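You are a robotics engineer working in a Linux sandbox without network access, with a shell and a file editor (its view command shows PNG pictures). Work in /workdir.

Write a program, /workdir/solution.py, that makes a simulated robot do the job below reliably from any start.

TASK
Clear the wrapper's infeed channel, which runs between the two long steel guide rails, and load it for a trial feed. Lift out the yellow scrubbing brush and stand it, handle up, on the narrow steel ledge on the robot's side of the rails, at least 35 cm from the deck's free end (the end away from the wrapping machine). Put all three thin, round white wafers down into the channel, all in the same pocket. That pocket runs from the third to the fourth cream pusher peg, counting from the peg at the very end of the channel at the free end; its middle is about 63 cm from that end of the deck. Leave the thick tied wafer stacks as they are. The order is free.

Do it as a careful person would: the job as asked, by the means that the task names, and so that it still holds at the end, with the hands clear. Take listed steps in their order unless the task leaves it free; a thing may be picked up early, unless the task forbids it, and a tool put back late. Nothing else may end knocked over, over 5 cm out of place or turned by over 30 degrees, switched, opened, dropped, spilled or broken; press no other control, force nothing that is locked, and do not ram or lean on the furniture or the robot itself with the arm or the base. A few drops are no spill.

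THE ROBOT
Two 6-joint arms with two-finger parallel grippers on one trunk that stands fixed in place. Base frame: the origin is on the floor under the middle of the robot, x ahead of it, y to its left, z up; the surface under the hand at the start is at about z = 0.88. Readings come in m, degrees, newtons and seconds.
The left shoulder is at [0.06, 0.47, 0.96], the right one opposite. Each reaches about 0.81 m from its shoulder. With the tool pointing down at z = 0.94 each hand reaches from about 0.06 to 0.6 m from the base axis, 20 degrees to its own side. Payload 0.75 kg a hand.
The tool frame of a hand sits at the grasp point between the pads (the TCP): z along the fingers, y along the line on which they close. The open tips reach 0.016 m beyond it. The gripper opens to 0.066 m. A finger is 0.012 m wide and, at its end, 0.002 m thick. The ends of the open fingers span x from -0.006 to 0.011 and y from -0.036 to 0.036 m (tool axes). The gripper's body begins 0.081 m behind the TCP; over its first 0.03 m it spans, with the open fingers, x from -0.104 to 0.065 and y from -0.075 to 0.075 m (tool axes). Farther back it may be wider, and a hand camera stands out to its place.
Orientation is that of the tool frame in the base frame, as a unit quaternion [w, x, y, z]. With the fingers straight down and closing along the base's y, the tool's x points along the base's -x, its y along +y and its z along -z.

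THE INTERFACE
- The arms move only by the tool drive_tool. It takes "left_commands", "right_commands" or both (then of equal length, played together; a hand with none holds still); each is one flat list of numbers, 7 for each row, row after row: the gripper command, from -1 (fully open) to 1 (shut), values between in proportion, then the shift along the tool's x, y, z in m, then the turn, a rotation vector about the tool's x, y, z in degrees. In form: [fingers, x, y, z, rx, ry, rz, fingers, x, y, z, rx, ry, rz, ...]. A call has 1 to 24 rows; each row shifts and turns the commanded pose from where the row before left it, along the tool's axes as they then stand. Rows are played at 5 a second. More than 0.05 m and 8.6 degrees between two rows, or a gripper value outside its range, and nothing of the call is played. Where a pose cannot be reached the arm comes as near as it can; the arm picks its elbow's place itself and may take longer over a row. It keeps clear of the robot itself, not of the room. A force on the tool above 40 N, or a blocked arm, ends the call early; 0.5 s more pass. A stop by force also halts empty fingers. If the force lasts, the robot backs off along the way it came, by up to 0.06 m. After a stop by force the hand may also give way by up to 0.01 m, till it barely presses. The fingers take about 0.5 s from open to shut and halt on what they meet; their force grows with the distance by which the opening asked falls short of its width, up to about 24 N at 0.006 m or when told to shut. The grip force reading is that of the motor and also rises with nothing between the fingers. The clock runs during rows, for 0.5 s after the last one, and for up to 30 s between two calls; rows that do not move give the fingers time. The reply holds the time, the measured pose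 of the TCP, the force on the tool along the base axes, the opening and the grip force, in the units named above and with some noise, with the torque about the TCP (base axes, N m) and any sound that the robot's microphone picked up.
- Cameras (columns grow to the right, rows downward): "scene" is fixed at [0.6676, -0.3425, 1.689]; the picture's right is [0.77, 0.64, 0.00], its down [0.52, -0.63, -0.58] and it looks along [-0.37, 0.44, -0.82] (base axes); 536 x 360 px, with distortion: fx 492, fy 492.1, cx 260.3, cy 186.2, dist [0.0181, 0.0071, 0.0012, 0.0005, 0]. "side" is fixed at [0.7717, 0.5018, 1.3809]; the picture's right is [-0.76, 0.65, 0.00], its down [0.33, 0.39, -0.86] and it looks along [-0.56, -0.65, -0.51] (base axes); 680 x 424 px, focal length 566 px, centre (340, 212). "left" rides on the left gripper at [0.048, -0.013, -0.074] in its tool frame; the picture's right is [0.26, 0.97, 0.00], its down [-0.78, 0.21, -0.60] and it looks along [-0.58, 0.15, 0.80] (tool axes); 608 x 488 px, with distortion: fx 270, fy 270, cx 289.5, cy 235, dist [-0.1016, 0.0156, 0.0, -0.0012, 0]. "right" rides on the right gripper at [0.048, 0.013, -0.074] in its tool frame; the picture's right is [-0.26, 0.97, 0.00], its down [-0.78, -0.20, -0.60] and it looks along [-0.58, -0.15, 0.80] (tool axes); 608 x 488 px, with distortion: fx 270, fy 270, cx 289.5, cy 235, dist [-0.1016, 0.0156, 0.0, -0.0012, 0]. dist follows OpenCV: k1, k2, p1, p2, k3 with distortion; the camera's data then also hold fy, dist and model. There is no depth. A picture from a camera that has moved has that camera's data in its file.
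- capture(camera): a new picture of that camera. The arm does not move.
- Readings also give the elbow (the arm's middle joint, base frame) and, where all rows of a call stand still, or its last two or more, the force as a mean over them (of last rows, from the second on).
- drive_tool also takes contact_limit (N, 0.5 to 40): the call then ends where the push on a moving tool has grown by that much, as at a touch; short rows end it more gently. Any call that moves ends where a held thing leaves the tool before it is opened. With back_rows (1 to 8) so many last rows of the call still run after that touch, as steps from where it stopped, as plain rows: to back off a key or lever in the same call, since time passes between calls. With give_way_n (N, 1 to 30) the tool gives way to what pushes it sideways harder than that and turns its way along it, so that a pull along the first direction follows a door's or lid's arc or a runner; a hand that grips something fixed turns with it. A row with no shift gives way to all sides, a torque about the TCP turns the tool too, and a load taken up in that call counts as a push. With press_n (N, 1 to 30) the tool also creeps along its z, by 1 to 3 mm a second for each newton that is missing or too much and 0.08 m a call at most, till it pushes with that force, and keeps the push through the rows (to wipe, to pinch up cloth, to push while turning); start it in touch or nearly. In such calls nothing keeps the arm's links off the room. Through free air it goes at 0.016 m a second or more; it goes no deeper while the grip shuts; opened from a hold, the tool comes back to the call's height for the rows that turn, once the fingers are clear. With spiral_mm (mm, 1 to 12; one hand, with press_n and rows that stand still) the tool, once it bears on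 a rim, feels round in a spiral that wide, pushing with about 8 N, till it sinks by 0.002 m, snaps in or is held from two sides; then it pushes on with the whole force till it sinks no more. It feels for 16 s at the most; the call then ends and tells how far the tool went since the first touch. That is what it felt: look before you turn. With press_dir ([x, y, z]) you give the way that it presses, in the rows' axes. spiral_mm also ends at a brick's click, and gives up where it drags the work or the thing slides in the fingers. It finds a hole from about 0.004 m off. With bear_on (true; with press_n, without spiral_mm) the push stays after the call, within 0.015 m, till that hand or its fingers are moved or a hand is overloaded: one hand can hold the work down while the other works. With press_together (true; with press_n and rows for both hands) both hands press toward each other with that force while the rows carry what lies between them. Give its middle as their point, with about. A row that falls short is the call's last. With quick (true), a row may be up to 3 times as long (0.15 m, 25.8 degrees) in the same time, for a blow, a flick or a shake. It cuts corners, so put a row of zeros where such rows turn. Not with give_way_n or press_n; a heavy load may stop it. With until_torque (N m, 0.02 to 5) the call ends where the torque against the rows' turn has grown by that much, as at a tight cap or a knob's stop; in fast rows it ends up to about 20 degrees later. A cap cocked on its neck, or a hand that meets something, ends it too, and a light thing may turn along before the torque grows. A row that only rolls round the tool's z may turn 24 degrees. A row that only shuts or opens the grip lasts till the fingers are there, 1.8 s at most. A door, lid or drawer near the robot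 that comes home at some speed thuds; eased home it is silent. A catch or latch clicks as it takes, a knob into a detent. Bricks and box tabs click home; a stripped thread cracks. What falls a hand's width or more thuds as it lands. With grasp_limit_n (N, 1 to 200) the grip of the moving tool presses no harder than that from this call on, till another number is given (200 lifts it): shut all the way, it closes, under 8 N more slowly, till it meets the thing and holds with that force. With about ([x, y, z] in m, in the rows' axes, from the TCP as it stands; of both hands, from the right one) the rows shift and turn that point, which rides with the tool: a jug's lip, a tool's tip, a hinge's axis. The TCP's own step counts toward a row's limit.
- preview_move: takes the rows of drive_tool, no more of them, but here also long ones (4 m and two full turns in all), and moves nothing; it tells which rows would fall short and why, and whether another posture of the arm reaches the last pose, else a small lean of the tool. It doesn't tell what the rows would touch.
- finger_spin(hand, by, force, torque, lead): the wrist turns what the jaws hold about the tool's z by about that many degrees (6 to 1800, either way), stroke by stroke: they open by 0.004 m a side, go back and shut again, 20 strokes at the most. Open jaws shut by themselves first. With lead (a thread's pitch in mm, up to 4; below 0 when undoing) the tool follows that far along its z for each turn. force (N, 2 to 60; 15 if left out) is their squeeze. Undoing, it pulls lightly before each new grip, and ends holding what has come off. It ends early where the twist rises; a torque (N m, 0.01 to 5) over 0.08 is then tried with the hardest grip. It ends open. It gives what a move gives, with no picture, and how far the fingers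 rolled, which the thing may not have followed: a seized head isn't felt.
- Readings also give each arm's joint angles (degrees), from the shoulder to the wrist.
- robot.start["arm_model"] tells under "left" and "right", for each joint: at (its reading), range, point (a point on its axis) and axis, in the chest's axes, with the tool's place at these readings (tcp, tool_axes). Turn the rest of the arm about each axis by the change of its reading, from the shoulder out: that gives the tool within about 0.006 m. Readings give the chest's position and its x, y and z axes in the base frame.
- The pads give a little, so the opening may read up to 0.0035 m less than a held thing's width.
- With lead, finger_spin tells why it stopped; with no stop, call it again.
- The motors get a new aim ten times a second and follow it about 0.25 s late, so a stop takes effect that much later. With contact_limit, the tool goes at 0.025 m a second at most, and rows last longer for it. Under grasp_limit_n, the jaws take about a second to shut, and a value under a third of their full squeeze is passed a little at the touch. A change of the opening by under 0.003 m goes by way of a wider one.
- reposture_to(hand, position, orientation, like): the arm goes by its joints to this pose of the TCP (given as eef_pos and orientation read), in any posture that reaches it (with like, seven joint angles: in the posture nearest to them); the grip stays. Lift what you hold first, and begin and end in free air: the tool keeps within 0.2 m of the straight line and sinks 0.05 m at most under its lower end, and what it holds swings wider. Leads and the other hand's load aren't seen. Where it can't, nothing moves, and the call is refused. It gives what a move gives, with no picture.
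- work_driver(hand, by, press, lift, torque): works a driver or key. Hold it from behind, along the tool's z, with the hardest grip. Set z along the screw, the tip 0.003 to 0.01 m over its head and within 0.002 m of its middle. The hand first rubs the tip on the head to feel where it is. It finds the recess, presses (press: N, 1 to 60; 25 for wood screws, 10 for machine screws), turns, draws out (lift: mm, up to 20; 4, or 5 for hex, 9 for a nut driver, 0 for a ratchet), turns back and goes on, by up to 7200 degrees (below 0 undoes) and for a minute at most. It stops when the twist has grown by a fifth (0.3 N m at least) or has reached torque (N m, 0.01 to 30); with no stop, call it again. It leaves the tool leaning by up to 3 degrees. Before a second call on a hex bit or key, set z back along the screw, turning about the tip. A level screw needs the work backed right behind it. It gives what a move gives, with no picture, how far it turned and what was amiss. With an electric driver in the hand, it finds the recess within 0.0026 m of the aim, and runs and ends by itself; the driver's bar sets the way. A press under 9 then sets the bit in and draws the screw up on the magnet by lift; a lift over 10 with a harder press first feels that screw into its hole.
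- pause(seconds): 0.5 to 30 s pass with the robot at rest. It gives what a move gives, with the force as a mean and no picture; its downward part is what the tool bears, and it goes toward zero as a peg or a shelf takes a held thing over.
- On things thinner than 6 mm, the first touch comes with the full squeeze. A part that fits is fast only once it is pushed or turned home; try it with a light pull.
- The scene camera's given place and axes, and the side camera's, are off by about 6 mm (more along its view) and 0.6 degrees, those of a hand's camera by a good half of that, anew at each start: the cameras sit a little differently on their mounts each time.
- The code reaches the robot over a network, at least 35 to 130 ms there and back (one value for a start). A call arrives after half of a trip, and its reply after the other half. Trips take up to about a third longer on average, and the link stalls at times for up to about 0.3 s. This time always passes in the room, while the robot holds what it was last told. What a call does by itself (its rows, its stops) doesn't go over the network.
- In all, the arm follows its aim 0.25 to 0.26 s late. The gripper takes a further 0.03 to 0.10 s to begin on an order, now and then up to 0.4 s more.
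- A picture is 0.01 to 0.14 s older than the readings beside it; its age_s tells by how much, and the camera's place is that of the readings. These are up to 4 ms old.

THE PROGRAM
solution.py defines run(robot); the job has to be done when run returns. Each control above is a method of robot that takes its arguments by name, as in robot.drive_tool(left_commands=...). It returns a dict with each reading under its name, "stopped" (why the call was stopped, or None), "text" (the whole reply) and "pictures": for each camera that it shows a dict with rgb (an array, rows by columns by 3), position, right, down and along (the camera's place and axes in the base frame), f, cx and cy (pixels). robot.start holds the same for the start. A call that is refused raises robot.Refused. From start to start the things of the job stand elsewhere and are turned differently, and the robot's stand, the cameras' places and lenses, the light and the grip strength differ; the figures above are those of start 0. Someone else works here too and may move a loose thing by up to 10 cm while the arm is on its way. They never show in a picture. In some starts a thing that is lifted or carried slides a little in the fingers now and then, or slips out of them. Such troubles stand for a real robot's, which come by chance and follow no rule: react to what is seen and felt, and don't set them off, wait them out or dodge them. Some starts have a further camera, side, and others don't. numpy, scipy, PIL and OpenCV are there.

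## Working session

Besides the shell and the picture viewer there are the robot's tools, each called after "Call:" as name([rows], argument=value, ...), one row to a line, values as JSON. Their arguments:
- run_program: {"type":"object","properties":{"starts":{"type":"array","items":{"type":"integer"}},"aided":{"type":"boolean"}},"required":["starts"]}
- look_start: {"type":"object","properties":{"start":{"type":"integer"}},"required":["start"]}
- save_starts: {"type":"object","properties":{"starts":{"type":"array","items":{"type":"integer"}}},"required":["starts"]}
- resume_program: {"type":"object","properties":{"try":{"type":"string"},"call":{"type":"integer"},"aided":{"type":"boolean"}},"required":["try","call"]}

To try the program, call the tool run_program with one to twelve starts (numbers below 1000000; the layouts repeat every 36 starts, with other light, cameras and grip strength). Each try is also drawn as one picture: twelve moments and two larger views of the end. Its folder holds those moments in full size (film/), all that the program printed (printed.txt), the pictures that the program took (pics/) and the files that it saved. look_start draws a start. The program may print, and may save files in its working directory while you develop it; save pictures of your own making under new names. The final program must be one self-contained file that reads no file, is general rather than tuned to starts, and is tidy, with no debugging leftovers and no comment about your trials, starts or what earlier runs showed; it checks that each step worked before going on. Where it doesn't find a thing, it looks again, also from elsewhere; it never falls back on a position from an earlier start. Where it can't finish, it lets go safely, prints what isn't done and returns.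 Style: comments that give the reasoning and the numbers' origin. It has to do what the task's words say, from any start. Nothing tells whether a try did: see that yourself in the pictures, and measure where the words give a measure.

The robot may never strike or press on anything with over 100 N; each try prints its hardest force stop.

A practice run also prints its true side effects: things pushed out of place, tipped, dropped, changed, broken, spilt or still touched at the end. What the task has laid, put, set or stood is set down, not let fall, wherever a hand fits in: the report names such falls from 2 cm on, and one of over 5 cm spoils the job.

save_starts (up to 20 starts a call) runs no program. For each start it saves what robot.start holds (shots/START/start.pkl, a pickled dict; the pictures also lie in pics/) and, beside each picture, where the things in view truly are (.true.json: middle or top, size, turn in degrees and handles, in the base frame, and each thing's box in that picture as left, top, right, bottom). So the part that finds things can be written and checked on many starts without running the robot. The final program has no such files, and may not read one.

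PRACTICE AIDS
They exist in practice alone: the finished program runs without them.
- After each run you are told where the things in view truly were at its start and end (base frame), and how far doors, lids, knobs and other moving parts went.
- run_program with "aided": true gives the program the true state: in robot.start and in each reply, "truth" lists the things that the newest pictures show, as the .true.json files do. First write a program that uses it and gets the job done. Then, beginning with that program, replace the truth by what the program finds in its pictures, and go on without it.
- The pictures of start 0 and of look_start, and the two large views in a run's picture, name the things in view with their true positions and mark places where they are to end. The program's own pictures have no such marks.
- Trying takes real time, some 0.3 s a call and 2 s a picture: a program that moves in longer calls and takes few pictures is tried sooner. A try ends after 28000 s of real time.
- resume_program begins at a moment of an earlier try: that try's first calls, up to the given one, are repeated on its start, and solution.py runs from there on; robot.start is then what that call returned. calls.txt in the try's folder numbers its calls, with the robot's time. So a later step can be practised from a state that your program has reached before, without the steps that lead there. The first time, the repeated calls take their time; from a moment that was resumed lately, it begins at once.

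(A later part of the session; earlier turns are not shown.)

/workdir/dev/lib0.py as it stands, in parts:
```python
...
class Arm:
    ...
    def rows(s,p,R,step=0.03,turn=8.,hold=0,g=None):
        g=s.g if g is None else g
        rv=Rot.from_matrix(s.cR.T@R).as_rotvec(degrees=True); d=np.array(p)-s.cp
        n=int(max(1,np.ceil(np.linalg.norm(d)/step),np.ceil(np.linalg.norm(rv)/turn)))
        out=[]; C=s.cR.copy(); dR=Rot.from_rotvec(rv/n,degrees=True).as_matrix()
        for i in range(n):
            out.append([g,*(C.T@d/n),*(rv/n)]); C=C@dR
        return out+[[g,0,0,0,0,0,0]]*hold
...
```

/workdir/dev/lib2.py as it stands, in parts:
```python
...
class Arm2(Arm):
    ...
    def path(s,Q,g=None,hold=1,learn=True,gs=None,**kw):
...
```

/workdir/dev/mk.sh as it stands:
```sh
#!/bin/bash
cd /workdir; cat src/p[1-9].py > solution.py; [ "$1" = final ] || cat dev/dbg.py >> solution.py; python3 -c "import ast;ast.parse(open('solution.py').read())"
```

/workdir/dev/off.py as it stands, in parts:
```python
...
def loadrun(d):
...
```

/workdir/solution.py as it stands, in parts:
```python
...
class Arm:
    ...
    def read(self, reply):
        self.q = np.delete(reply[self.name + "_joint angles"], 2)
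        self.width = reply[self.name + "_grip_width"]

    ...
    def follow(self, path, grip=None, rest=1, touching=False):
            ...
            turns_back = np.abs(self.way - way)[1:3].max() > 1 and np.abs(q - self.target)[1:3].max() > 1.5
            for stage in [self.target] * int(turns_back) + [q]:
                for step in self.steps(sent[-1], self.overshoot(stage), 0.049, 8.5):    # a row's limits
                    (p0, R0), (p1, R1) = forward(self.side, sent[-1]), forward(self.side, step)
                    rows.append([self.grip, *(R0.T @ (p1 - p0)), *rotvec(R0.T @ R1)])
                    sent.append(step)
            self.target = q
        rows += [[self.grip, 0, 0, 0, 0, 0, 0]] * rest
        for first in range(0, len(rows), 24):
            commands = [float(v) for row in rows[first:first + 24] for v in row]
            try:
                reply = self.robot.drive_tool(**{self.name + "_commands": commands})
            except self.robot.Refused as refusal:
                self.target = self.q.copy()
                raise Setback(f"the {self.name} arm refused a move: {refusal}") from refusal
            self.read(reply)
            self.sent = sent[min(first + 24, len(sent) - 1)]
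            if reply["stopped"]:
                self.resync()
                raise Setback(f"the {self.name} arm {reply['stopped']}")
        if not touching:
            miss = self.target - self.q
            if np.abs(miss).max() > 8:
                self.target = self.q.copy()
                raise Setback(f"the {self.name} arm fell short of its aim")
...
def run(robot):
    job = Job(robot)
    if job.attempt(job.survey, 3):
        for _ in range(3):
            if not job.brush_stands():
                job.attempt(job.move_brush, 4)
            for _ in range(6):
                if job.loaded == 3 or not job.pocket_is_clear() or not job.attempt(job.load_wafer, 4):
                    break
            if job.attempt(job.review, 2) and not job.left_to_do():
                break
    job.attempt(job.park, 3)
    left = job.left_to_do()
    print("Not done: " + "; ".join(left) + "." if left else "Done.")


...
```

```bash
cd /workdir; head -230 runs/015_start5/printed.txt | cut -c1-170
```

```text
   0.0 #0 >survey
        TRUE brush [ 0.653 -0.167  0.922] tilt 0 yaw 88.0
        TRUE wafer [0.483 0.068 0.882] tilt 0 yaw -151.0
        TRUE wafer [ 0.472 -0.088  0.882] tilt 0 yaw -81.0
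        TRUE wafer [ 0.485 -0.219  0.882] tilt 0 yaw -2.0
cx y0 0.6544825285113235 -0.17499999999999977 wafers [[ 0.4773 -0.0909],[0.488 0.066],[ 0.4905 -0.222 ]]
left [-0.113  0.445 -0.361  0.54  -1.067  0.348  0.007 -0.386  0.035 -0.093 -0.256 -0.004  0.003  0.007  0.001 -0.001  0.001]
right [ 1.838  0.435 -0.265 -6.471 -0.966  0.994 -0.219 -0.276 -0.129 -0.074 -0.248 -0.002  0.    -0.001 -0.001  0.001 -0.   ]
  63.8 #40 >move_brush
  63.8 #40  >find_brush
   brush [ 0.6579 -0.1708  0.88  ] [0.0302 0.9995 0.    ] [0. 0. 1.]
  75.9 #46  >search_ledge 3
  75.9 #46  >slide right [[ 0.4905 -0.222 ],[ 0.4045 -0.222 ]] <(3, 3)> [ 29.6003  24.9202  72.747   -1.4671  84.7142 139.4052]
  78.2 #48   <find_wafer [[ 0.4897 -0.2221],V48]
        TRUE wafer [ 0.464 -0.299  0.882] tilt 0 yaw -4.0
Setback: a wafer is not where it was
  91.7 #57 >recover
  93.8 #58 >move_brush
  93.8 #58  >find_brush
   brush [ 0.6579 -0.1708  0.88  ] [0.0302 0.9995 0.    ] [0. 0. 1.]
  98.3 #60  >search_ledge 3
  98.3 #60  >slide right [[ 0.4683 -0.3024],[ 0.4045 -0.3024]] <(3, 3)> [22.1673 25.1252 72.8918 -0.8572 86.2939 33.8203]
 100.9 #62   <find_wafer [[ 0.4685 -0.303 ],V62]
        TRUE wafer [ 0.404 -0.299  0.882] tilt 0 yaw -4.0
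        TRUE wafer [ 0.402 -0.299  0.882] tilt 0 yaw -4.0
 113.5 #71   <find_wafer [[ 0.407  -0.3027],V71]
 113.5 #71  <slide [[ 0.407  -0.3027],V71]
        TRUE brush [ 0.654 -0.167  0.923] tilt 1 yaw 88.0
        TRUE brush [ 0.477 -0.206  0.941] tilt 22 yaw 99.0
        TRUE brush [ 0.472 -0.343  0.931] tilt 28 yaw 94.0
        TRUE brush [ 0.471 -0.344  0.929] tilt 33 yaw 92.0
        TRUE brush [ 0.45  -0.343  0.926] tilt 10 yaw 91.0
        TRUE brush [ 0.452 -0.341  0.964] tilt 22 yaw 98.0
 136.9 #81  >find_brush
        TRUE brush [ 0.435 -0.318  0.925] tilt 3 yaw 124.0
        TRUE wafer [ 0.376 -0.299  0.882] tilt 0 yaw 10.0
   brush [ 0.44   -0.3204  0.88  ] [-0.5635  0.8261  0.    ] [0. 0. 1.]
 144.0 #87 >load_wafer
 144.0 #87  >bring_to_edge
 144.0 #87   >slide right [[ 0.4773 -0.0909],[ 0.3905 -0.1   ]] <(3, 3)> [38.0959 30.0386 65.8274  7.2562 65.1697 36.7228]
 149.7 #89    <find_wafer [[ 0.4768 -0.0914],V89]
        TRUE wafer [ 0.474 -0.086  0.882] tilt 0 yaw -81.0
        TRUE wafer [ 0.391 -0.097  0.882] tilt 0 yaw -81.0
        TRUE wafer [ 0.389 -0.097  0.882] tilt 0 yaw -81.0
        TRUE wafer [ 0.389 -0.098  0.882] tilt 0 yaw -81.0
 162.4 #98    <find_wafer [[ 0.394  -0.1015],V98]
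 162.4 #98   <slide [[ 0.394  -0.1015],V98]
 162.4 #98   >find_brush
   brush [ 0.44   -0.3204  0.88  ] [-0.5635  0.8261  0.    ] [0. 0. 1.]
 168.0 #102   <find_wafer [[ 0.394  -0.1014],V102]
 168.0 #102   <inset 0.0149
 168.0 #102   >slide right [[ 0.394  -0.1014],[ 0.3861 -0.1014]] <(3, 3)> [46.2113 28.1294 67.3287  0.242  80.4564 49.9197]
 170.0 #104    <find_wafer [[ 0.3943 -0.1016],V104]
        TRUE wafer [ 0.39  -0.097  0.882] tilt 0 yaw -81.0
        TRUE wafer [ 0.384 -0.098  0.882] tilt 0 yaw -81.0
        TRUE wafer [ 0.383 -0.097  0.882] tilt 0 yaw -81.0
        TRUE wafer [ 0.382 -0.097  0.882] tilt 0 yaw -81.0
        TRUE wafer [ 0.382 -0.098  0.882] tilt 0 yaw -81.0
 183.1 #115    <find_wafer [[ 0.3863 -0.102 ],V115]
 183.1 #115   <slide [[ 0.3863 -0.102 ],V115]
 183.1 #115   <inset 0.0073
 183.1 #115  <bring_to_edge [[ 0.3863 -0.102 ],0.0073]
 183.1 #115  >pinch [ 0.3863 -0.102 ] 0.0073
        TRUE wafer [ 0.382 -0.098  0.885] tilt 5 yaw -81.0
        TRUE wafer [ 0.383 -0.096  0.894] tilt 15 yaw -83.0
 196.3 #121  <pinch [0.0303,[31]]
        TRUE wafer [ 0.475 -0.169  0.96 ] tilt 60 yaw -50.0
        TRUE wafer [ 0.655 -0.168  0.964] tilt 49 yaw -25.0
 204.9 #123  >lay 0.0303
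        TRUE wafer [ 0.655 -0.155  0.947] tilt 49 yaw -25.0
        TRUE wafer [ 0.655 -0.127  0.909] tilt 49 yaw -26.0
        TRUE wafer [ 0.654 -0.125  0.907] tilt 43 yaw -25.0
        TRUE wafer [ 0.653 -0.131  0.882] tilt 0 yaw -17.0
 217.0 #128  >account_for [ 0.6576 -0.1358  0.9146]
 221.4 #132   <find_in_pocket [ 0.6589 -0.1341]
 221.4 #132 >load_wafer
 221.4 #132  >bring_to_edge
 221.4 #132   >slide left [[0.4892 0.0667],[0.3905 0.04  ]] <(3, 3)> [ 46.1936  31.5526  64.6528  -0.5711  64.8966 -80.2592]
 235.3 #136    <find_wafer [[0.4881 0.0654],V136]
        TRUE wafer [0.485 0.067 0.882] tilt 0 yaw -151.0
        TRUE wafer [0.39  0.043 0.882] tilt 0 yaw -149.0
        TRUE wafer [0.385 0.043 0.882] tilt 0 yaw -149.0
        TRUE wafer [0.387 0.042 0.882] tilt 0 yaw -150.0
        TRUE wafer [0.387 0.043 0.882] tilt 0 yaw -150.0
 254.1 #149    <find_wafer [[0.3918 0.0404],V149]
 254.1 #149   <slide [[0.3918 0.0404],V149]
 254.1 #149   >find_brush
   brush [ 0.44   -0.3204  0.88  ] [-0.5635  0.8261  0.    ] [0. 0. 1.]
 266.7 #155   <find_wafer [[0.3918 0.0394],V155]
 266.7 #155   <inset 0.0128
 266.7 #155   >slide right [[0.3918 0.0394],[0.386  0.0394]] <(3, 3)> [55.8252 30.8191 67.2868 -3.2237 54.2464 58.4873]
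 268.7 #157    <find_wafer [[0.3918 0.0395],V157]
        TRUE wafer [0.388 0.045 0.882] tilt 0 yaw -149.0
        TRUE wafer [0.384 0.043 0.882] tilt 0 yaw -149.0
        TRUE wafer [0.381 0.042 0.882] tilt 0 yaw -149.0
        TRUE wafer [0.383 0.044 0.882] tilt 0 yaw -149.0
        TRUE wafer [0.383 0.043 0.882] tilt 0 yaw -149.0
 278.6 #165    <find_wafer [[0.3877 0.0401],V165]
 278.6 #165   <slide [[0.3877 0.0401],V165]
 278.6 #165   <inset 0.0082
 278.6 #165  <bring_to_edge [[0.3877 0.0401],0.0082]
 278.6 #165  >pinch [0.3877 0.0401] 0.0082
        TRUE wafer [0.383 0.044 0.888] tilt 9 yaw -149.0
        TRUE wafer [0.384 0.043 0.894] tilt 15 yaw -148.0
 293.6 #173  <pinch [0.0312,[37]]
        TRUE wafer [ 0.462 -0.138  0.937] tilt 60 yaw -99.0
        TRUE wafer [ 0.653 -0.168  0.971] tilt 49 yaw -77.0
 303.5 #175  >lay 0.0312
        TRUE wafer [ 0.653 -0.157  0.955] tilt 49 yaw -77.0
        TRUE wafer [ 0.653 -0.131  0.915] tilt 48 yaw -78.0
        TRUE wafer [ 0.653 -0.13   0.91 ] tilt 40 yaw -83.0
        TRUE wafer [ 0.653 -0.13   0.882] tilt 0 yaw -17.0
        TRUE wafer [ 0.653 -0.135  0.887] tilt 0 yaw -84.0
 315.1 #180  >account_for [ 0.6574 -0.1356  0.9155]
 319.6 #184   <find_in_pocket [ 0.6595 -0.1418]
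 319.6 #184 >load_wafer
 319.6 #184  >search_ledge 1
Setback: no further wafer was found
 379.6 #220 >recover
 381.9 #221 >load_wafer
 381.9 #221  >search_ledge 1
Setback: no further wafer was found
 440.0 #257 >recover
 442.3 #258 >load_wafer
 442.3 #258  >search_ledge 1
Setback: no further wafer was found
 499.9 #294 >recover
 502.3 #295 >load_wafer
 502.3 #295  >search_ledge 1
Setback: no further wafer was found
 560.2 #331 >recover
 562.5 #332 >review
 562.5 #332  >search_ledge 1
 581.8 #344  >find_brush
   brush [ 0.44   -0.3204  0.88  ] [-0.5635  0.8261  0.    ] [0. 0. 1.]
 586.4 #347 >load_wafer
 586.4 #347  >search_ledge 1
Setback: no further wafer was found
 640.8 #382 >recover
 643.1 #383 >load_wafer
 643.1 #383  >search_ledge 1
Setback: no further wafer was found
 701.0 #419 >recover
 703.4 #420 >load_wafer
 703.4 #420  >search_ledge 1
Setback: no further wafer was found
 761.3 #456 >recover
 763.6 #457 >load_wafer
 763.6 #457  >search_ledge 1
Setback: no further wafer was found
 821.2 #493 >recover
 823.6 #494 >review
 823.6 #494  >search_ledge 1
 842.8 #506  >find_brush
   brush [ 0.44   -0.3204  0.88  ] [-0.5635  0.8261  0.    ] [0. 0. 1.]
 847.4 #509 >load_wafer
 847.4 #509  >search_ledge 1
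Setback: no further wafer was found
 901.8 #544 >recover
 904.1 #545 >load_wafer
 904.1 #545  >search_ledge 1
Setback: no further wafer was found
 961.7 #581 >recover
 964.1 #582 >load_wafer
 964.1 #582  >search_ledge 1
Setback: no further wafer was found
1021.7 #618 >recover
1024.1 #619 >load_wafer
1024.1 #619  >search_ledge 1
Setback: no further wafer was found
1081.8 #655 >recover
1084.2 #656 >review
1084.2 #656  >search_ledge 1
1103.5 #668  >find_brush
   brush [ 0.44   -0.3204  0.88  ] [-0.5635  0.8261  0.    ] [0. 0. 1.]
Not done: 1 of the wafers are not in the pocket.
end 1110 s, 672 calls                                                                                                                                                     
```

View /workdir/runs/015_start5/film.png

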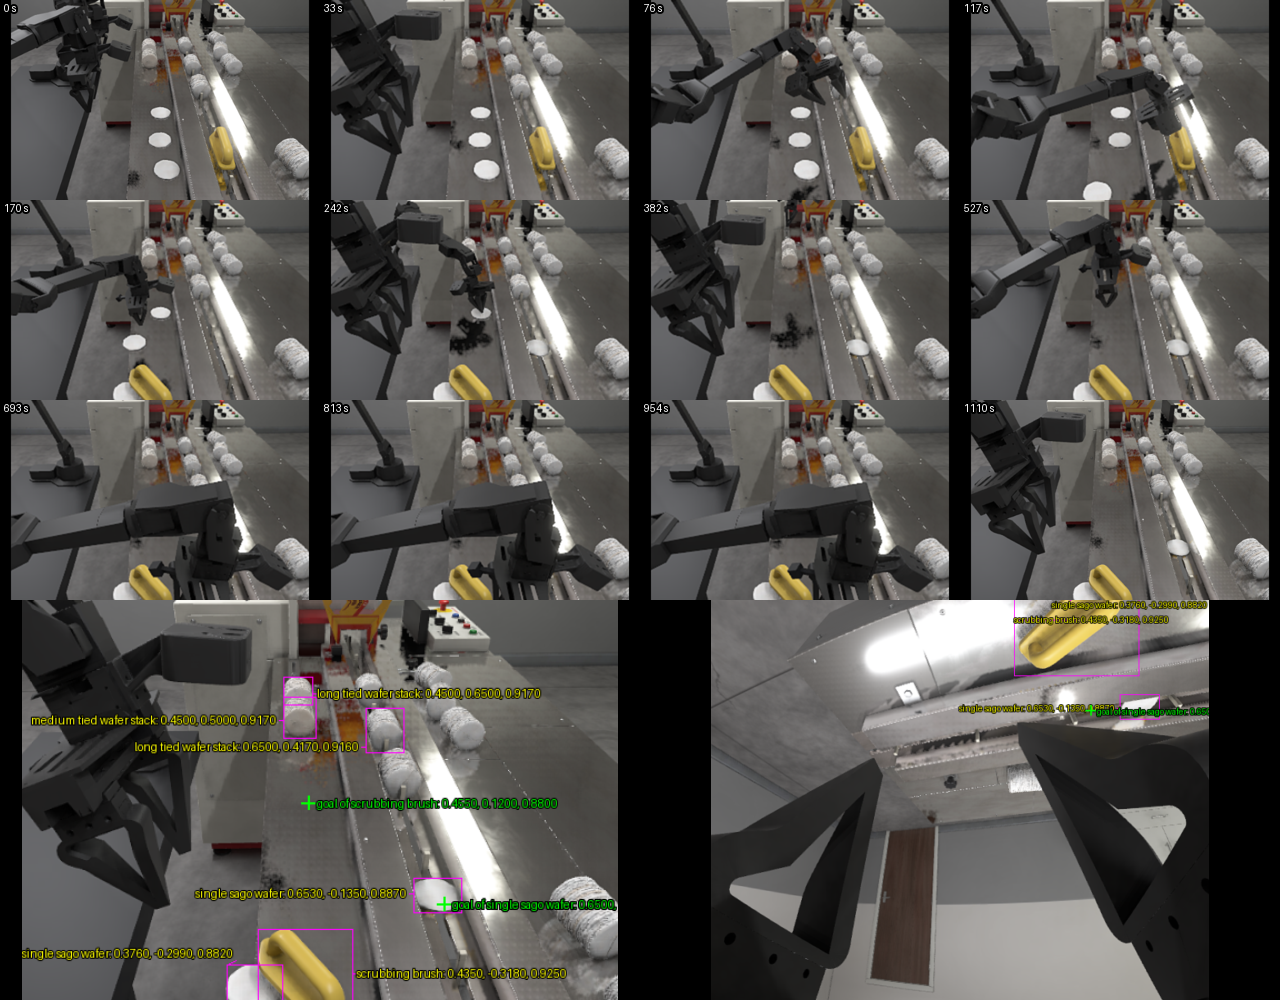

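```bash
cd /workdir; cat dev/calls.py; python3 dev/calls.py 015_start5 71 82; for s in 0 14 32; do echo == $s; grep -E "TRUE brush|Setback|STOP|not flat" runs/015_start$s/printed.txt | cut -c1-120; done
```

```text
import sys; sys.path.insert(0,'/workdir/dev')
from off import *
J,V,log=loadrun(sys.argv[1]); a,b=int(sys.argv[2]),int(sys.argv[3])
for n,k,r in log:
    if a<=n<=b:
        name=[x for x in k if x.endswith('commands')][0].split('_')[0]; arm=J.left if name=='left' else J.right; arm.read(r); p,R=arm.pose()
        tr=[(t['name'][-5:],t['centre'],t.get('tilt'),t.get('yaw')) for t in r.get('truth') or [] if t['name'] in ('scrubbing brush','single sago wafer') and np.linalg.norm(np.array(t['centre'])-p)<0.2]
        print(n,name[0],len(k[name+'_commands'])//7,'p',p.round(3),'z',R[:,2].round(2),'q2 %.0f'%arm.q[2],'w %.4f'%arm.width,'F',r[name+'_contact_force'],*tr,r['text'].split('sound')[-1][:60] if 'sound' in r['text'] else '')
72 r 13 p [ 0.628 -0.179  1.016] z [ 0.55  0.21 -0.81] q2 53 w 0.0659 F [-23.7, -13.2, -5.7] ('brush', [0.653, -0.167, 0.922], 0, 88.0) 
74 r 5 p [ 0.644 -0.177  0.973] z [ 0.55  0.19 -0.81] q2 53 w 0.0539 F [-26.1, -11.9, -4.2] ('brush', [0.653, -0.167, 0.922], 0, 88.0) 
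75 r 5 p [ 0.659 -0.171  0.957] z [ 0.56  0.2  -0.8 ] q2 49 w 0.0539 F [-26.6, -11.3, -3.5] ('brush', [0.653, -0.167, 0.922], 0, 88.0) 
76 r 4 p [ 0.661 -0.17   0.957] z [ 0.56  0.2  -0.8 ] q2 49 w 0.0226 F [-23.7, -11.3, 0.2] ('brush', [0.654, -0.167, 0.923], 1, 88.0) 
77 r 24 p [ 0.488 -0.212  0.978] z [ 0.55  0.22 -0.81] q2 103 w 0.0209 F [14.7, 10.8, -0.1] ('brush', [0.477, -0.206, 0.941], 22, 99.0) ('wafer', [0.472, -0.088, 0.882], 0, -81.0) ('wafer', [0.402, -0.299, 0.882], 0, -4.0) 
78 r 11 p [ 0.489 -0.346  0.965] z [ 0.56  0.21 -0.8 ] q2 117 w 0.0198 F [2.7, 2.3, 5.9] ('brush', [0.472, -0.343, 0.931], 28, 94.0) ('wafer', [0.402, -0.299, 0.882], 0, -4.0) 
79 r 6 p [ 0.492 -0.347  0.959] z [ 0.57  0.22 -0.8 ] q2 118 w 0.0184 F [6.0, 2.4, 12.6] ('brush', [0.471, -0.344, 0.929], 33, 92.0) ('wafer', [0.402, -0.299, 0.882], 0, -4.0) 
80 r 11 p [ 0.488 -0.348  0.95 ] z [ 0.55  0.21 -0.81] q2 118 w 0.0536 F [-1.7, -0.6, 2.7] ('brush', [0.45, -0.343, 0.926], 10, 91.0) ('wafer', [0.402, -0.299, 0.882], 0, -4.0) 
81 r 6 p [ 0.477 -0.352  1.01 ] z [ 0.55  0.21 -0.81] q2 114 w 0.0537 F [0.4, 0.1, -12.0] ('brush', [0.452, -0.341, 0.964], 22, 98.0) ('wafer', [0.402, -0.299, 0.882], 0, -4.0) 
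82 r 15 p [ 0.452 -0.352  1.143] z [ 0.11  0.06 -0.99] q2 65 w 0.0645 F [-18.6, -6.1, -14.4] 
== 0
        TRUE brush [0.55  0.022 0.922] tilt 0 yaw 90.0
        TRUE brush [0.549 0.022 0.922] tilt 0 yaw 90.0
        TRUE brush [0.381 0.062 0.943] tilt 0 yaw 89.0
        TRUE brush [0.383 0.301 0.929] tilt 0 yaw 90.0
        TRUE brush [0.382 0.299 0.922] tilt 0 yaw 90.0
== 14
        TRUE brush [0.55  0.022 0.922] tilt 0 yaw 90.0
        TRUE brush [0.38  0.074 0.951] tilt 1 yaw 90.0
        TRUE brush [0.38  0.462 0.932] tilt 0 yaw 90.0
        TRUE brush [0.38  0.462 0.931] tilt 0 yaw 90.0
        TRUE brush [0.381 0.461 0.922] tilt 0 yaw 90.0
== 32
        TRUE brush [0.65  0.122 0.922] tilt 0 yaw 90.0
        TRUE brush [0.649 0.121 0.922] tilt 0 yaw 90.0
        TRUE brush [0.476 0.162 0.93 ] tilt 3 yaw 90.0
        TRUE brush [0.478 0.395 0.923] tilt 3 yaw 89.0
        TRUE brush [0.479 0.395 0.924] tilt 4 yaw 90.0
        TRUE brush [0.465 0.394 0.922] tilt 0 yaw 93.0
        TRUE brush [0.458 0.397 0.922] tilt 0 yaw 91.0
```

```bash
cd /workdir; grep -n -A12 "TRUE brush \[0.649" runs/015_start32/printed.txt | head -20; python3 dev/calls.py 015_start32 48 72; cat dev/off.py; sed -n '/def move_brush/,$p' src_v1/p*.py | head -60
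```

```text
13:        TRUE brush [0.649 0.121 0.922] tilt 0 yaw 90.0
14-        TRUE brush [0.476 0.162 0.93 ] tilt 3 yaw 90.0
15-        TRUE brush [0.478 0.395 0.923] tilt 3 yaw 89.0
16-        TRUE brush [0.479 0.395 0.924] tilt 4 yaw 90.0
17-        TRUE brush [0.465 0.394 0.922] tilt 0 yaw 93.0
18-        TRUE brush [0.458 0.397 0.922] tilt 0 yaw 91.0
19- 111.9 #59  >find_brush
20-   brush [0.4602 0.4004 0.88  ] [-0.0119  0.9999  0.    ] [0. 0. 1.]
21- 120.3 #65 >load_wafer
22- 120.3 #65  >bring_to_edge
23- 120.3 #65   >slide left [[0.4481 0.212 ],[0.3867 0.2   ]] <(3, 3)> [33.5762 20.2942 81.0323 -1.4284 70.4847 31.908 ]
24- 123.9 #67    <find_wafer [[0.4489 0.2075],V67]
25-        TRUE wafer [0.447 0.201 0.882] tilt 0 yaw 101.0
48 l 24 p [0.625 0.185 1.069] z [ 0.47 -0.51 -0.73] q2 58 w 0.0660 F [1.6, -0.2, 5.2] ('brush', [0.65, 0.122, 0.922], 0, 90.0) 
49 l 12 p [0.629 0.146 1.01 ] z [ 0.51 -0.42 -0.75] q2 60 w 0.0660 F [3.1, -1.3, 5.8] ('brush', [0.65, 0.122, 0.922], 0, 90.0) 
51 l 5 p [0.641 0.135 0.978] z [ 0.52 -0.43 -0.74] q2 58 w 0.0538 F [-18.6, 11.2, -1.0] ('brush', [0.65, 0.122, 0.922], 0, 90.0) 
52 l 2 p [0.641 0.133 0.974] z [ 0.52 -0.43 -0.74] q2 58 w 0.0538 F [-21.3, 11.2, -3.8] ('brush', [0.65, 0.122, 0.922], 0, 90.0) 
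53 l 5 p [0.653 0.125 0.953] z [ 0.51 -0.42 -0.75] q2 52 w 0.0538 F [-22.3, 12.2, -3.3] ('brush', [0.65, 0.122, 0.922], 0, 90.0) 
54 l 4 p [0.654 0.124 0.955] z [ 0.51 -0.42 -0.75] q2 52 w 0.0226 F [-15.1, 7.7, -0.5] ('brush', [0.649, 0.121, 0.922], 0, 90.0) 
55 l 24 p [0.483 0.163 0.971] z [ 0.5  -0.43 -0.75] q2 105 w 0.0221 F [14.1, -10.9, -3.4] ('brush', [0.476, 0.162, 0.93], 3, 90.0) ('wafer', [0.444, 0.203, 0.882], 0, 101.0) 
56 l 15 p [0.485 0.4   0.966] z [ 0.51 -0.43 -0.74] q2 122 w 0.0221 F [-1.1, -0.7, 7.9] ('brush', [0.478, 0.395, 0.923], 3, 89.0) 
57 l 6 p [0.489 0.399 0.967] z [ 0.54 -0.43 -0.73] q2 122 w 0.0218 F [-0.6, 2.2, 18.4] ('brush', [0.479, 0.395, 0.924], 4, 90.0) 
58 l 11 p [0.488 0.4   0.956] z [ 0.52 -0.42 -0.74] q2 123 w 0.0530 F [3.3, 1.4, 9.8] ('brush', [0.465, 0.394, 0.922], 0, 93.0) 
59 l 7 p [0.473 0.406 1.009] z [ 0.5  -0.43 -0.75] q2 119 w 0.0542 F [2.4, -2.1, -9.0] ('brush', [0.458, 0.397, 0.922], 0, 91.0) 
60 l 22 p [0.496 0.405 1.144] z [-0.1  -0.06 -0.99] q2 42 w 0.0652 F [-19.2, 2.0, -13.0] 
62 l 4 p [0.493 0.387 1.107] z [-0.2   0.04 -0.98] q2 45 w 0.0652 F [3.2, 0.6, 6.4] ('brush', [0.458, 0.397, 0.922], 0, 91.0) 
64 l 6 p [0.493 0.459 1.095] z [-0.2  -0.36 -0.91] q2 56 w 0.0652 F [24.9, 3.2, 9.5] ('brush', [0.458, 0.397, 0.922], 0, 91.0) 
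66 l 11 p [0.471 0.209 0.971] z [ 0.13 -0.01 -0.99] q2 80 w 0.0002 F [1.5, -1.3, 6.8] ('brush', [0.458, 0.397, 0.922], 0, 91.0) ('wafer', [0.444, 0.203, 0.882], 0, 101.0) 
68 l 5 p [0.461 0.206 0.912] z [ 0.14 -0.01 -0.99] q2 89 w 0.0002 F [1.6, 0.4, 6.3] ('brush', [0.458, 0.397, 0.922], 0, 91.0) ('wafer', [0.444, 0.203, 0.882], 0, 101.0) 
69 l 2 p [0.461 0.207 0.912] z [ 0.14 -0.   -0.99] q2 89 w 0.0002 F [10.1, -7.4, -6.2] ('brush', [0.458, 0.397, 0.922], 0, 91.0) ('wafer', [0.444, 0.203, 0.882], 0, 101.0) 
70 l 2 p [0.46  0.207 0.914] z [ 0.14 -0.01 -0.99] q2 89 w 0.0002 F [14.7, -8.2, -4.6] ('brush', [0.458, 0.397, 0.922], 0, 91.0) ('wafer', [0.444, 0.203, 0.882], 0, 101.0) 
71 l 5 p [0.461 0.205 0.907] z [ 0.16 -0.02 -0.99] q2 91 w 0.0002 F [1.7, -1.6, 19.2] ('brush', [0.458, 0.397, 0.922], 0, 91.0) ('wafer', [0.447, 0.201, 0.882], 0, 101.0) 
72 l 9 p [0.404 0.2   0.908] z [ 0.17 -0.03 -0.99] q2 102 w 0.0002 F [14.0, -7.4, 7.8] ('wafer', [0.391, 0.195, 0.882], 0, 101.0) 
import sys,pickle,json,glob,time,numpy as np,cv2,types
np.set_printoptions(precision=4,suppress=True,linewidth=200)
src=''.join(open(f).read() for f in sorted(glob.glob('/workdir/src/p*.py')))
S=types.ModuleType('S'); exec(compile(src,'all','exec'),S.__dict__)
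OFFS=json.load(open('/workdir/dev/offs.json'))
def loadlog(n,run='010'):
    st,LOG=pickle.load(open(f'/workdir/runs/{run}_start{n}/log.pkl','rb'))
    robot=types.SimpleNamespace(start=st); arms={a:S.Arm(robot,a) for a in('left','right')}
    V=[]
    for l in LOG:
        if l['arm']: arms[l['arm']].width=l['width']
        V.append(S.View(l['pic'],arms.get(l['arm'])))
    T={}
    for l in LOG:
        for t in l['truth'] or []:
            if 'centre' in t: T[(t['name'],tuple(t['centre']))]=t
    W=np.array([k[1][:2] for k in T if k[0]=='single sago wafer']); B=[T[k] for k in T if k[0]=='scrubbing brush'][0]
    return robot,arms,V,W,B,OFFS[str(n%36)]
def rect(v,xr,yr,step,z):
    uv=v.pixels(v.directions(S.grid(xr,yr,step,z))).astype(np.float32); return cv2.remap(v.rgb,uv[...,0],uv[...,1],cv2.INTER_LINEAR)
def save(p,rgb): cv2.imwrite(p,np.ascontiguousarray(rgb[:,:,::-1]))
def tile(ims,nc):
    ims=list(ims)
    while len(ims)%nc: ims.append(ims[0]*0)
    return np.vstack([np.hstack(ims[i:i+nc]) for i in range(0,len(ims),nc)])
def calibrated(n):
    robot,arms,V,W,B,(cx,y0)=loadlog(n); cals,c,y=pickle.load(open('/workdir/dev/cals.pkl','rb'))[n]
    for a,cal in zip(arms.values(),cals): a.cal=cal
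    for v in V[1:]: v.refresh()
    d=np.array([c-cx,y-y0]); return list(arms.values()),V[1:],W+d,np.r_[B['centre'][:2]+d,B['yaw']],c,y
def lastrun(n=None):
    return sorted(glob.glob('/workdir/runs/*' if n is None else f'/workdir/runs/*_start{n}'))[-1]
def loadrun(d):
    if not d.startswith('/'): d=glob.glob(f'/workdir/runs/{d}_*')[0] if '_' not in d else '/workdir/runs/'+d
    st,views,log=pickle.load(open(d+'/log.pkl','rb')); J=S.Job(types.SimpleNamespace(start=st))
    try:
        cals,J.cx,J.y0,J.wafers=pickle.load(open(d+'/state.pkl','rb'))
        for a,c in zip(J.arms,cals): a.cal=c
    except FileNotFoundError: pass
    A={a.name:a for a in J.arms}; V={}
    for l in views:
        if l['arm']: A[l['arm']].width=l['width']
        V[l['n']]=S.View(l['pic'],A.get(l['arm']))
    return J,V,log
    def move_brush(self):
        """Lift the brush out by its handle and stand it on the ledge."""
        self.find_brush()
        if self.brush_stands():
            return
        arms = self.arms if self.brush[0][1] > 0 else self.arms[::-1]
        choice = next(((arm, y) for y in self.brush_spots() for arm in arms if self.plan_brush(arm, y)), None)
        if choice is None:
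            raise Setback("the brush is out of reach")
        arm, y = choice
        for wafer in self.in_brush_way(y):
            self.slide_to(wafer, [(self.cx + OUTER_LANE, wafer[1] + dy) for dy in (0, 0.04, -0.04, 0.09, -0.09)])

        (handle, tool), hover, path = self.plan_brush(arm, y)
        self.go(arm, hover, grip=-1)
        # It may have been moved meanwhile, so what shows of it from here has to be where it should.
        match, count = brush_overlap(self.snap(arm), *self.brush)
        if match < 0.5 * count:
            raise Setback("the brush is not where it was")
        arm.line(handle - tool[:, 2] * 0.025, tool, step=0.015, grip=grip_for(0.054))
        arm.settle()
        arm.line(handle, step=0.008)
        arm.settle(0.002)
        arm.set_grip(1, touching=True)
        if not 0.017 < arm.width < 0.03:
            raise Setback("the jaws did not close on the brush's handle")

        self.brush = None
        try:
            arm.follow(path)
            arm.settle(0.002)
            # 4 mm past the nominal touch, so that it stands on its bristles before it is let go.
            arm.line(arm.pose(arm.target)[0] - UP * 0.012, step=0.003, touching=True)
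            arm.set_grip(grip_for(0.054), touching=True, rows=3)
        finally:
            self.brush = at_height(arm.pose()[0], DECK), turn(2, 90)
        arm.withdraw(self.boxes(brush=False))
        self.find_brush()
        if not self.brush_stands():
            raise Setback("the brush does not stand on the ledge")

    # ---- sliding wafers ----

    def route_is_free(self, route):
        """Whether a wafer can slide along the route without coming any closer than it is to what is near."""
        points = subdivide(route, 0.01)
        gaps = [np.linalg.norm(points - other, axis=1) - 2 * WAFER_R
                for other in self.wafers if np.linalg.norm(other - route[0]) > 0.04]
        for low, high in self.boxes():
            if high[2] > DECK + 0.005:
                outside = np.maximum(np.maximum(low[:2] - points, points - high[:2]), 0)
                gaps.append(np.linalg.norm(outside, axis=1) - WAFER_R)
        return all(gap.min() >= min(0.006, gap[0] - 0.001) for gap in gaps)

    def plan_slide(self, arm, route):
        """Tool axes for sliding a wafer along the route with the shut fingertips, and the joints to look from."""
        skin, boxes, options = hand_skin(0.0), self.boxes(), []
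        for pitch, heading, roll in itertools.product((82, 70, 60, 52), range(-90, 91, 22), (0, 40, -40, 80, -80)):
            R = frame(aim(heading, pitch), aim(heading + 90, 0)) @ turn(2, roll)
            q = arm.solve(self.slide_hover(route[0], R), R)
```

```bash
cd /workdir; dev/mk.sh; python3 - <<'E'
s=open('solution.py').read()
s=s.replace("""        for first in range(0, len(rows), 24):
            commands = [float(v) for row in rows[first:first + 24] for v in row]""","""        N = 3 if self.load is not None else 24
        for first in range(0, len(rows), N):
            commands = [float(v) for row in rows[first:first + N] for v in row]""").replace("min(first + 24,","min(first + N,")
s=s.replace("""            for _ in range(6):
                if job.loaded""","""            return
            for _ in range(6):
                if job.loaded""")
open('solution.py','w').write(s)
E
```

```text
(no output)
```

Call:
run_program(starts=[5], aided=true)

```text
start 5: the program ran to its end; ended at 129 s after 85 calls; force stops 0; side effects: none; picture: runs/016_start5/film.png
truly, at the start (base frame, m): scrubbing brush middle [0.653, -0.167, 0.922], turned 88.0 degrees; rear ledge top [0.455, 0.12, 0.88], turned 90.0 degrees; single sago wafer middle [0.483, 0.068, 0.882], turned -151.0 degrees; single sago wafer middle [0.472, -0.088, 0.882], turned -81.0 degrees; single sago wafer middle [0.485, -0.219, 0.882], turned -2.0 degrees; chain pusher middle [0.65, -0.28, 0.882], slid to -0.0 (shut -0.104, open 0.004); fanned tied wafer stack middle [0.65, 0.204, 0.916], turned 90.0 degrees; chain pusher middle [0.65, 0.15, 0.882], slid to -0.0 (shut -0.104, open 0.004); chain pusher middle [0.65, -0.065, 0.882], slid to -0.0 (shut -0.104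, open 0.004)
truly, at the end (base frame, m): scrubbing brush middle [0.478, -0.343, 0.922], turned 90.0 degrees; rear ledge top [0.455, 0.12, 0.88], turned 90.0 degrees; single sago wafer middle [0.483, 0.068, 0.882], turned -151.0 degrees; single sago wafer middle [0.472, -0.088, 0.882], turned -81.0 degrees; single sago wafer middle [0.401, -0.219, 0.882], turned -1.0 degrees; chain pusher middle [0.65, -0.495, 0.882], slid to -0.0 (shut -0.104, open 0.004); chain pusher middle [0.65, -0.28, 0.882], slid to -0.0 (shut -0.104, open 0.004); medium tied wafer stack middle [0.45, 0.5, 0.917], turned 90.0 degrees; chain pusher middle [0.65, -0.708, 0.873], slid to -0.0 (shut -0.095, open 0.013); long tied wafer stack middle [0.84, -0.39, 0.917], turned 84.0 degrees; long tied wafer stack middle [0.45, 0.65, 0.917], turned 90.0 degrees; tail clamp knob middle [0.822, -0.61, 0.906], turned to 0.0 degrees (shut 0.0, open 180.0); chain carrier middle [0.646, -0.161, 0.794], slid to 0.0 (shut -0.578, open 1.534); wafer crumb middle [0.552, -0.038, 0.926], turned 95.0 degrees; long tied wafer stack middle [0.85, -0.22, 0.917], turned 102.0 degrees; long tied wafer stack middle [0.65, 0.417, 0.916], turned 90.0 degrees
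truly, parts that move: chain pusher slides from -104 (shut) to 4 (open) mm: -0 at the start, -0 to -0 on the way, -0 at the end; sliding guide rail slides from 0 (shut) to 30 (open) mm: 0 at the start, 0 to 0 on the way, 0 at the end; chain carrier slides from -675 (shut) to 1438 (open) mm: 0 at the start, 0 to 0 on the way, 0 at the end; chain carrier slides from -578 (shut) to 1534 (open) mm: 0 at the start, 0 to 0 on the way, 0 at the end; chain pusher slides from -95 (shut) to 13 (open) mm: -0 at the start, -0 to -0 on the way, -0 at the end; tail clamp knob turns from 0 (shut) to 180 (open) degrees: 0 at the start, 0 to 0 on the way, 0 at the end
 TRUE brush [ 0.477 -0.342  0.93 ] tilt 4 yaw 90.0
        TRUE brush [ 0.477 -0.342  0.929] tilt 4 yaw 90.0
        TRUE brush [ 0.477 -0.342  0.924] tilt 4 yaw 90.0
        TRUE brush [ 0.478 -0.342  0.924] tilt 5 yaw 90.0
        TRUE brush [ 0.478 -0.343  0.922] tilt 0 yaw 90.0
 121.8 #79  >find_brush
   brush [ 0.4825 -0.3464  0.88  ] [-0.0143  0.9999  0.    ] [0. 0. 1.]
end 129 s, 85 calls                                                                                                                                                                                                                                                                                                                                                                                                                                                                                                                                                                                                                                                                                                                                                                                                                                                                                                                                                                                                                                                                                                                                                                                                                                                                                                                                                                                             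                                                                                                                                                                                                                                                                                                                                                                                                                                                                                                                                                                                                                                                                                                                                                                                       .
```

```bash
cd /workdir; python3 dev/calls.py 016_start5 74 96 | sed "s/('wafer.*//"
```

```text
74 r 3 p [ 0.486 -0.345  0.96 ] z [ 0.54  0.22 -0.81] q2 117 w 0.0214 F [2.9, 2.0, 6.2] ('brush', [0.477, -0.342, 0.93], 4, 90.0) 
75 r 1 p [ 0.486 -0.345  0.96 ] z [ 0.54  0.22 -0.81] q2 118 w 0.0213 F [2.1, 2.4, 6.6] ('brush', [0.477, -0.342, 0.929], 4, 90.0) 
76 r 3 p [ 0.486 -0.345  0.955] z [ 0.54  0.22 -0.81] q2 118 w 0.0213 F [3.0, 1.4, 7.5] ('brush', [0.477, -0.342, 0.924], 4, 90.0) 
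77 r 3 p [ 0.487 -0.345  0.955] z [ 0.55  0.22 -0.8 ] q2 118 w 0.0212 F [2.1, 0.4, 10.7] ('brush', [0.478, -0.342, 0.924], 5, 90.0) 
78 r 11 p [ 0.486 -0.346  0.95 ] z [ 0.54  0.21 -0.81] q2 118 w 0.0543 F [-0.4, -1.5, 3.3] ('brush', [0.478, -0.343, 0.922], 0, 90.0) 
79 r 7 p [ 0.474 -0.351  1.012] z [ 0.55  0.21 -0.81] q2 114 w 0.0543 F [-0.5, 1.4, -10.0] ('brush', [0.478, -0.343, 0.922], 0, 90.0) 
80 r 15 p [ 0.45  -0.352  1.142] z [ 0.11  0.06 -0.99] q2 66 w 0.0654 F [-18.3, -5.2, -14.9] 
82 r 3 p [ 0.493 -0.366  1.108] z [-0.11  0.11 -0.99] q2 47 w 0.0654 F [-26.6, -2.0, -16.0] ('brush', [0.478, -0.343, 0.922], 0, 90.0) 
84 r 5 p [ 0.51  -0.446  1.081] z [-0.19  0.53 -0.82] q2 50 w 0.0654 F [4.6, 0.7, 6.7] ('brush', [0.478, -0.343, 0.922], 0, 90.0) 
```

```bash
cd /workdir; python3 dev/calls.py 016_start5 58 75 | sed "s/('wafer.*//"; grep -h -A8 "TRUE brush" runs/013_start{5,8,34}/printed.txt | grep brush | cut -c1-100
```

```text
59 r 10 p [ 0.629 -0.181  1.015] z [ 0.55  0.2  -0.81] q2 54 w 0.0657 F [-24.6, -12.5, -6.6] ('brush', [0.653, -0.167, 0.922], 0, 88.0) 
61 r 5 p [ 0.645 -0.176  0.977] z [ 0.56  0.2  -0.81] q2 53 w 0.0535 F [-10.0, -4.7, 1.8] ('brush', [0.653, -0.167, 0.922], 0, 88.0) 
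62 r 5 p [ 0.658 -0.17   0.954] z [ 0.55  0.2  -0.81] q2 49 w 0.0535 F [-27.6, -13.6, -4.0] ('brush', [0.653, -0.167, 0.922], 0, 88.0) 
63 r 4 p [ 0.659 -0.17   0.954] z [ 0.55  0.2  -0.81] q2 49 w 0.0219 F [-19.8, -9.2, 0.0] ('brush', [0.653, -0.167, 0.922], 1, 88.0) 
64 r 3 p [ 0.657 -0.171  0.968] z [ 0.54  0.2  -0.82] q2 46 w 0.0221 F [-14.2, -6.4, -9.4] ('brush', [0.651, -0.168, 0.936], 1, 88.0) 
65 r 3 p [ 0.658 -0.171  1.007] z [ 0.55  0.2  -0.82] q2 36 w 0.0221 F [-31.8, -16.6, -11.7] ('brush', [0.651, -0.168, 0.974], 1, 88.0) 
66 r 3 p [ 0.643 -0.169  1.019] z [ 0.55  0.2  -0.81] q2 43 w 0.0221 F [32.7, 16.7, 7.4] ('brush', [0.636, -0.166, 0.986], 1, 88.0) 
67 r 3 p [ 0.596 -0.169  1.018] z [ 0.55  0.2  -0.81] q2 63 w 0.0221 F [24.0, 13.8, 3.4] ('brush', [0.589, -0.166, 0.986], 1, 89.0) 
68 r 3 p [ 0.548 -0.17   1.017] z [ 0.54  0.21 -0.81] q2 77 w 0.0214 F [20.9, 12.0, 3.1] ('brush', [0.54, -0.167, 0.986], 5, 89.0) 
69 r 3 p [ 0.502 -0.169  1.019] z [ 0.54  0.21 -0.81] q2 88 w 0.0214 F [17.8, 12.1, 1.9] ('brush', [0.494, -0.167, 0.987], 4, 90.0) 
70 r 3 p [ 0.486 -0.187  0.988] z [ 0.54  0.2  -0.82] q2 98 w 0.0214 F [15.3, 11.8, 0.0] ('brush', [0.477, -0.185, 0.957], 5, 90.0) 
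71 r 3 p [ 0.488 -0.229  0.973] z [ 0.54  0.21 -0.82] q2 105 w 0.0213 F [16.7, 10.1, -0.7] ('brush', [0.478, -0.226, 0.942], 5, 90.0) 
72 r 3 p [ 0.488 -0.277  0.974] z [ 0.54  0.21 -0.81] q2 110 w 0.0214 F [16.7, 8.0, -0.6] ('brush', [0.479, -0.275, 0.943], 4, 90.0) 
73 r 3 p [ 0.489 -0.328  0.976] z [ 0.54  0.21 -0.81] q2 114 w 0.0214 F [16.3, 5.3, -1.3] ('brush', [0.48, -0.325, 0.945], 4, 90.0) 
74 r 3 p [ 0.486 -0.345  0.96 ] z [ 0.54  0.22 -0.81] q2 117 w 0.0214 F [2.9, 2.0, 6.2] ('brush', [0.477, -0.342, 0.93], 4, 90.0) 
75 r 1 p [ 0.486 -0.345  0.96 ] z [ 0.54  0.22 -0.81] q2 118 w 0.0213 F [2.1, 2.4, 6.6] ('brush', [0.477, -0.342, 0.929], 4, 90.0) 
        TRUE brush [ 0.653 -0.167  0.922] tilt 0 yaw 88.0
  62.0 #40 >move_brush
  62.0 #40  >find_brush
        TRUE brush [ 0.649 -0.167  0.922] tilt 0 yaw 89.0
        TRUE brush [ 0.476 -0.279  0.943] tilt 1 yaw 91.0
        TRUE brush [ 0.476 -0.347  0.93 ] tilt 0 yaw 91.0
        TRUE brush [ 0.477 -0.347  0.932] tilt 0 yaw 91.0
        TRUE brush [ 0.479 -0.346  0.935] tilt 0 yaw 91.0
        TRUE brush [ 0.479 -0.346  0.923] tilt 1 yaw 91.0
        TRUE brush [ 0.478 -0.346  0.922] tilt 0 yaw 91.0
 119.7 #78  >find_brush
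   brush [ 0.483  -0.3489  0.88  ] [-0.0327  0.9995  0.    ] [0. 0. 1.]
        TRUE brush [ 0.483 -0.295  0.922] tilt 0 yaw 91.0
        TRUE brush [ 0.498 -0.299  0.922] tilt 0 yaw 81.0
        TRUE brush [ 0.55  -0.078  0.922] tilt 0 yaw 90.0
  73.9 #48 >move_brush
  73.9 #48  >find_brush
        TRUE brush [ 0.55  -0.077  0.923] tilt 1 yaw 90.0
        TRUE brush [ 0.385 -0.189  0.947] tilt 1 yaw 91.0
        TRUE brush [ 0.386 -0.246  0.933] tilt 2 yaw 91.0
        TRUE brush [ 0.383 -0.245  0.932] tilt 1 yaw 91.0
        TRUE brush [ 0.38  -0.245  0.93 ] tilt 1 yaw 91.0
        TRUE brush [ 0.381 -0.245  0.922] tilt 1 yaw 90.0
        TRUE brush [ 0.382 -0.245  0.922] tilt 0 yaw 90.0
 127.9 #82  >find_brush
   brush [ 0.3781 -0.2461  0.88  ] [0.0027 1.     0.    ] [0. 0. 1.]
        TRUE brush [0.7   0.272 0.922] tilt 0 yaw 90.0
  57.0 #36 >move_brush
  57.0 #36  >find_brush
        TRUE brush [0.702 0.271 0.922] tilt 1 yaw 90.0
        TRUE brush [0.533 0.387 0.942] tilt 2 yaw 89.0
        TRUE brush [0.533 0.56  0.929] tilt 2 yaw 88.0
        TRUE brush [0.529 0.559 0.927] tilt 2 yaw 89.0
        TRUE brush [0.53  0.561 0.93 ] tilt 2 yaw 89.0
        TRUE brush [0.53  0.56  0.931] tilt 2 yaw 89.0
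        TRUE brush [0.532 0.561 0.922] tilt 1 yaw 89.0
  98.2 #58  >find_brush
   brush [0.5318 0.5635 0.88  ] [0.0067 1.     0.    ] [0. 0. 1.]
```

```bash
cd /workdir; python3 - <<'E'
import sys; sys.path.insert(0,'dev')
from off import *
J,V,log=loadrun('015_start5')
for n,k,r in log:
    if 76<=n<=81:
        print(n,[t for t in r['truth'] if t['name']=='scrubbing brush']); print(r['text'][-300:])
print(sorted(V))
E
ls runs/015_start5/film runs/015_start5 | head -40
```

```text
76 [{'name': 'scrubbing brush', 'centre': [0.654, -0.167, 0.923], 'size': [0.163, 0.063, 0.084], 'yaw': 88.0, 'tilt': 1, 'foot_top_z': [0.88, 0.966], 'handles': [[0.655, -0.176, 0.956]]}]
: 0.0226
right_grasp_force: 26.1
right_joint angles: [26.0, 44.2, 0.0, 48.7, 0.2, 51.8, 117.2]
right_elbow: [0.2854, -0.3606, 1.1319]
right joints allow a turn about the tool's z of: [50.0, -290.0]
chest position: [0.0002, -0.0, 0.9599]
chest axes: [[1.0, 0.0, 0.0], [0.0, 1.0, 0.0], [0.0, 0.0, 1.0]]
77 [{'name': 'scrubbing brush', 'centre': [0.477, -0.206, 0.941], 'size': [0.163, 0.063, 0.084], 'yaw': 99.0, 'tilt': 22, 'foot_top_z': [0.876, 1.007], 'handles': [[0.49, -0.219, 0.97]]}]
 0.0209
right_grasp_force: 25.4
right_joint angles: [32.0, 8.2, 0.0, 103.0, -6.9, 34.8, 127.6]
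right_elbow: [0.1447, -0.4123, 1.2487]
right joints allow a turn about the tool's z of: [40.0, -300.0]
chest position: [0.0002, -0.0, 0.9599]
chest axes: [[1.0, 0.0, 0.0], [0.0, 1.0, 0.0], [0.0, 0.0, 1.0]]
78 [{'name': 'scrubbing brush', 'centre': [0.472, -0.343, 0.931], 'size': [0.163, 0.063, 0.084], 'yaw': 94.0, 'tilt': 28, 'foot_top_z': [0.875, 0.987], 'handles': [[0.488, -0.353, 0.96]]}]
 0.0198
right_grasp_force: 22.7
right_joint angles: [12.3, -0.2, 0.0, 116.8, 15.5, 28.3, 92.1]
right_elbow: [0.1171, -0.4568, 1.2623]
right joints allow a turn about the tool's z of: [80.0, -260.0]
chest position: [0.0002, -0.0, 0.9599]
chest axes: [[1.0, 0.0, 0.0], [0.0, 1.0, 0.0], [0.0, 0.0, 1.0]]
79 [{'name': 'scrubbing brush', 'centre': [0.471, -0.344, 0.929], 'size': [0.163, 0.063, 0.084], 'yaw': 92.0, 'tilt': 33, 'foot_top_z': [0.875, 0.984], 'handles': [[0.49, -0.354, 0.957]]}]
right_grasp_force: 19.5
right_joint angles: [11.9, 0.4, 0.0, 117.5, 16.7, 26.4, 91.0]
right_elbow: [0.1227, -0.4577, 1.2602]
right joints allow a turn about the tool's z of: [80.0, -260.0]
chest position: [0.0002, 0.0001, 0.9599]
chest axes: [[1.0, 0.0, 0.0], [0.0, 1.0, -0.0001], [0.0, 0.0001, 1.0]]
80 [{'name': 'scrubbing brush', 'centre': [0.45, -0.343, 0.926], 'size': [0.163, 0.063, 0.084], 'yaw': 91.0, 'tilt': 10, 'foot_top_z': [0.878, 0.973], 'handles': [[0.456, -0.353, 0.958]]}]
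h: 0.0536
right_grasp_force: 0.1
right_joint angles: [11.9, 0.9, 0.0, 118.3, 16.7, 26.3, 91.6]
right_elbow: [0.1207, -0.4579, 1.2562]
right joints allow a turn about the tool's z of: [80.0, -260.0]
chest position: [0.0002, -0.0, 0.9599]
chest axes: [[1.0, 0.0, 0.0], [0.0, 1.0, 0.0], [0.0, 0.0, 1.0]]
81 [{'name': 'scrubbing brush', 'centre': [0.452, -0.341, 0.964], 'size': [0.163, 0.063, 0.084], 'yaw': 98.0, 'tilt': 22, 'foot_top_z': [0.9, 1.028], 'handles': [[0.465, -0.354, 0.993]]}]
: 0.0537
right_grasp_force: 0.7
right_joint angles: [11.9, -5.7, 0.0, 113.6, 13.3, 37.6, 95.0]
right_elbow: [0.0883, -0.4623, 1.2627]
right joints allow a turn about the tool's z of: [80.0, -270.0]
chest position: [0.0002, -0.0, 0.9599]
chest axes: [[1.0, 0.0, 0.0], [0.0, 1.0, 0.0], [0.0, 0.0, 1.0]]
[3, 5, 7, 9, 11, 13, 15, 17, 19, 23, 25, 27, 29, 31, 33, 35, 37, 40, 42, 44, 46, 48, 57, 60, 62, 71, 73, 83, 85, 87, 89, 98, 100, 102, 104, 115, 130, 132, 136, 147, 149, 153, 155, 157, 165, 182, 184, 187, 189, 191, 194, 196, 199, 201, 203, 206, 208, 211, 213, 215, 218, 220, 224, 226, 228, 231, 233, 236, 238, 240, 243, 245, 248, 250, 252, 255, 257, 261, 263, 265, 268, 270, 273, 275, 277, 280, 282, 285, 287, 289, 292, 294, 298, 300, 302, 305, 307, 310, 312, 314, 317, 319, 322, 324, 326, 329, 331, 335, 337, 339, 342, 344, 347, 349, 351, 353, 356, 358, 361, 363, 365, 368, 370, 373, 375, 377, 380, 382, 386, 388, 390, 393, 395, 398, 400, 402, 405, 407, 410, 412, 414, 417, 419, 423, 425, 427, 430, 432, 435, 437, 439, 442, 444, 447, 449, 451, 454, 456, 460, 462, 464, 467, 469, 472, 474, 476, 479, 481, 484, 486, 488, 491, 493, 497, 499, 501, 504, 506, 509, 511, 513, 515, 518, 520, 523, 525, 527, 530, 532, 535, 537, 539, 542, 544, 548, 550, 552, 555, 557, 560, 562, 564, 567, 569, 572, 574, 576, 579, 581, 585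, 587, 589, 592, 594, 597, 599, 601, 604, 606, 609, 611, 613, 616, 618, 622, 624, 626, 629, 631, 634, 636, 638, 641, 643, 646, 648, 650, 653, 655, 659, 661, 663, 666, 668, 671]
runs/015_start5:
calls.txt
film
film.png
log.pkl
pics
printed.txt
solution.py
state.pkl

runs/015_start5/film:
00_0s.png
01_33s.png
02_76s.png
03_117s.png
04_170s.png
05_242s.png
06_382s.png
07_527s.png
08_693s.png
09_813s.png
10_954s.png
11_1110s.png
```

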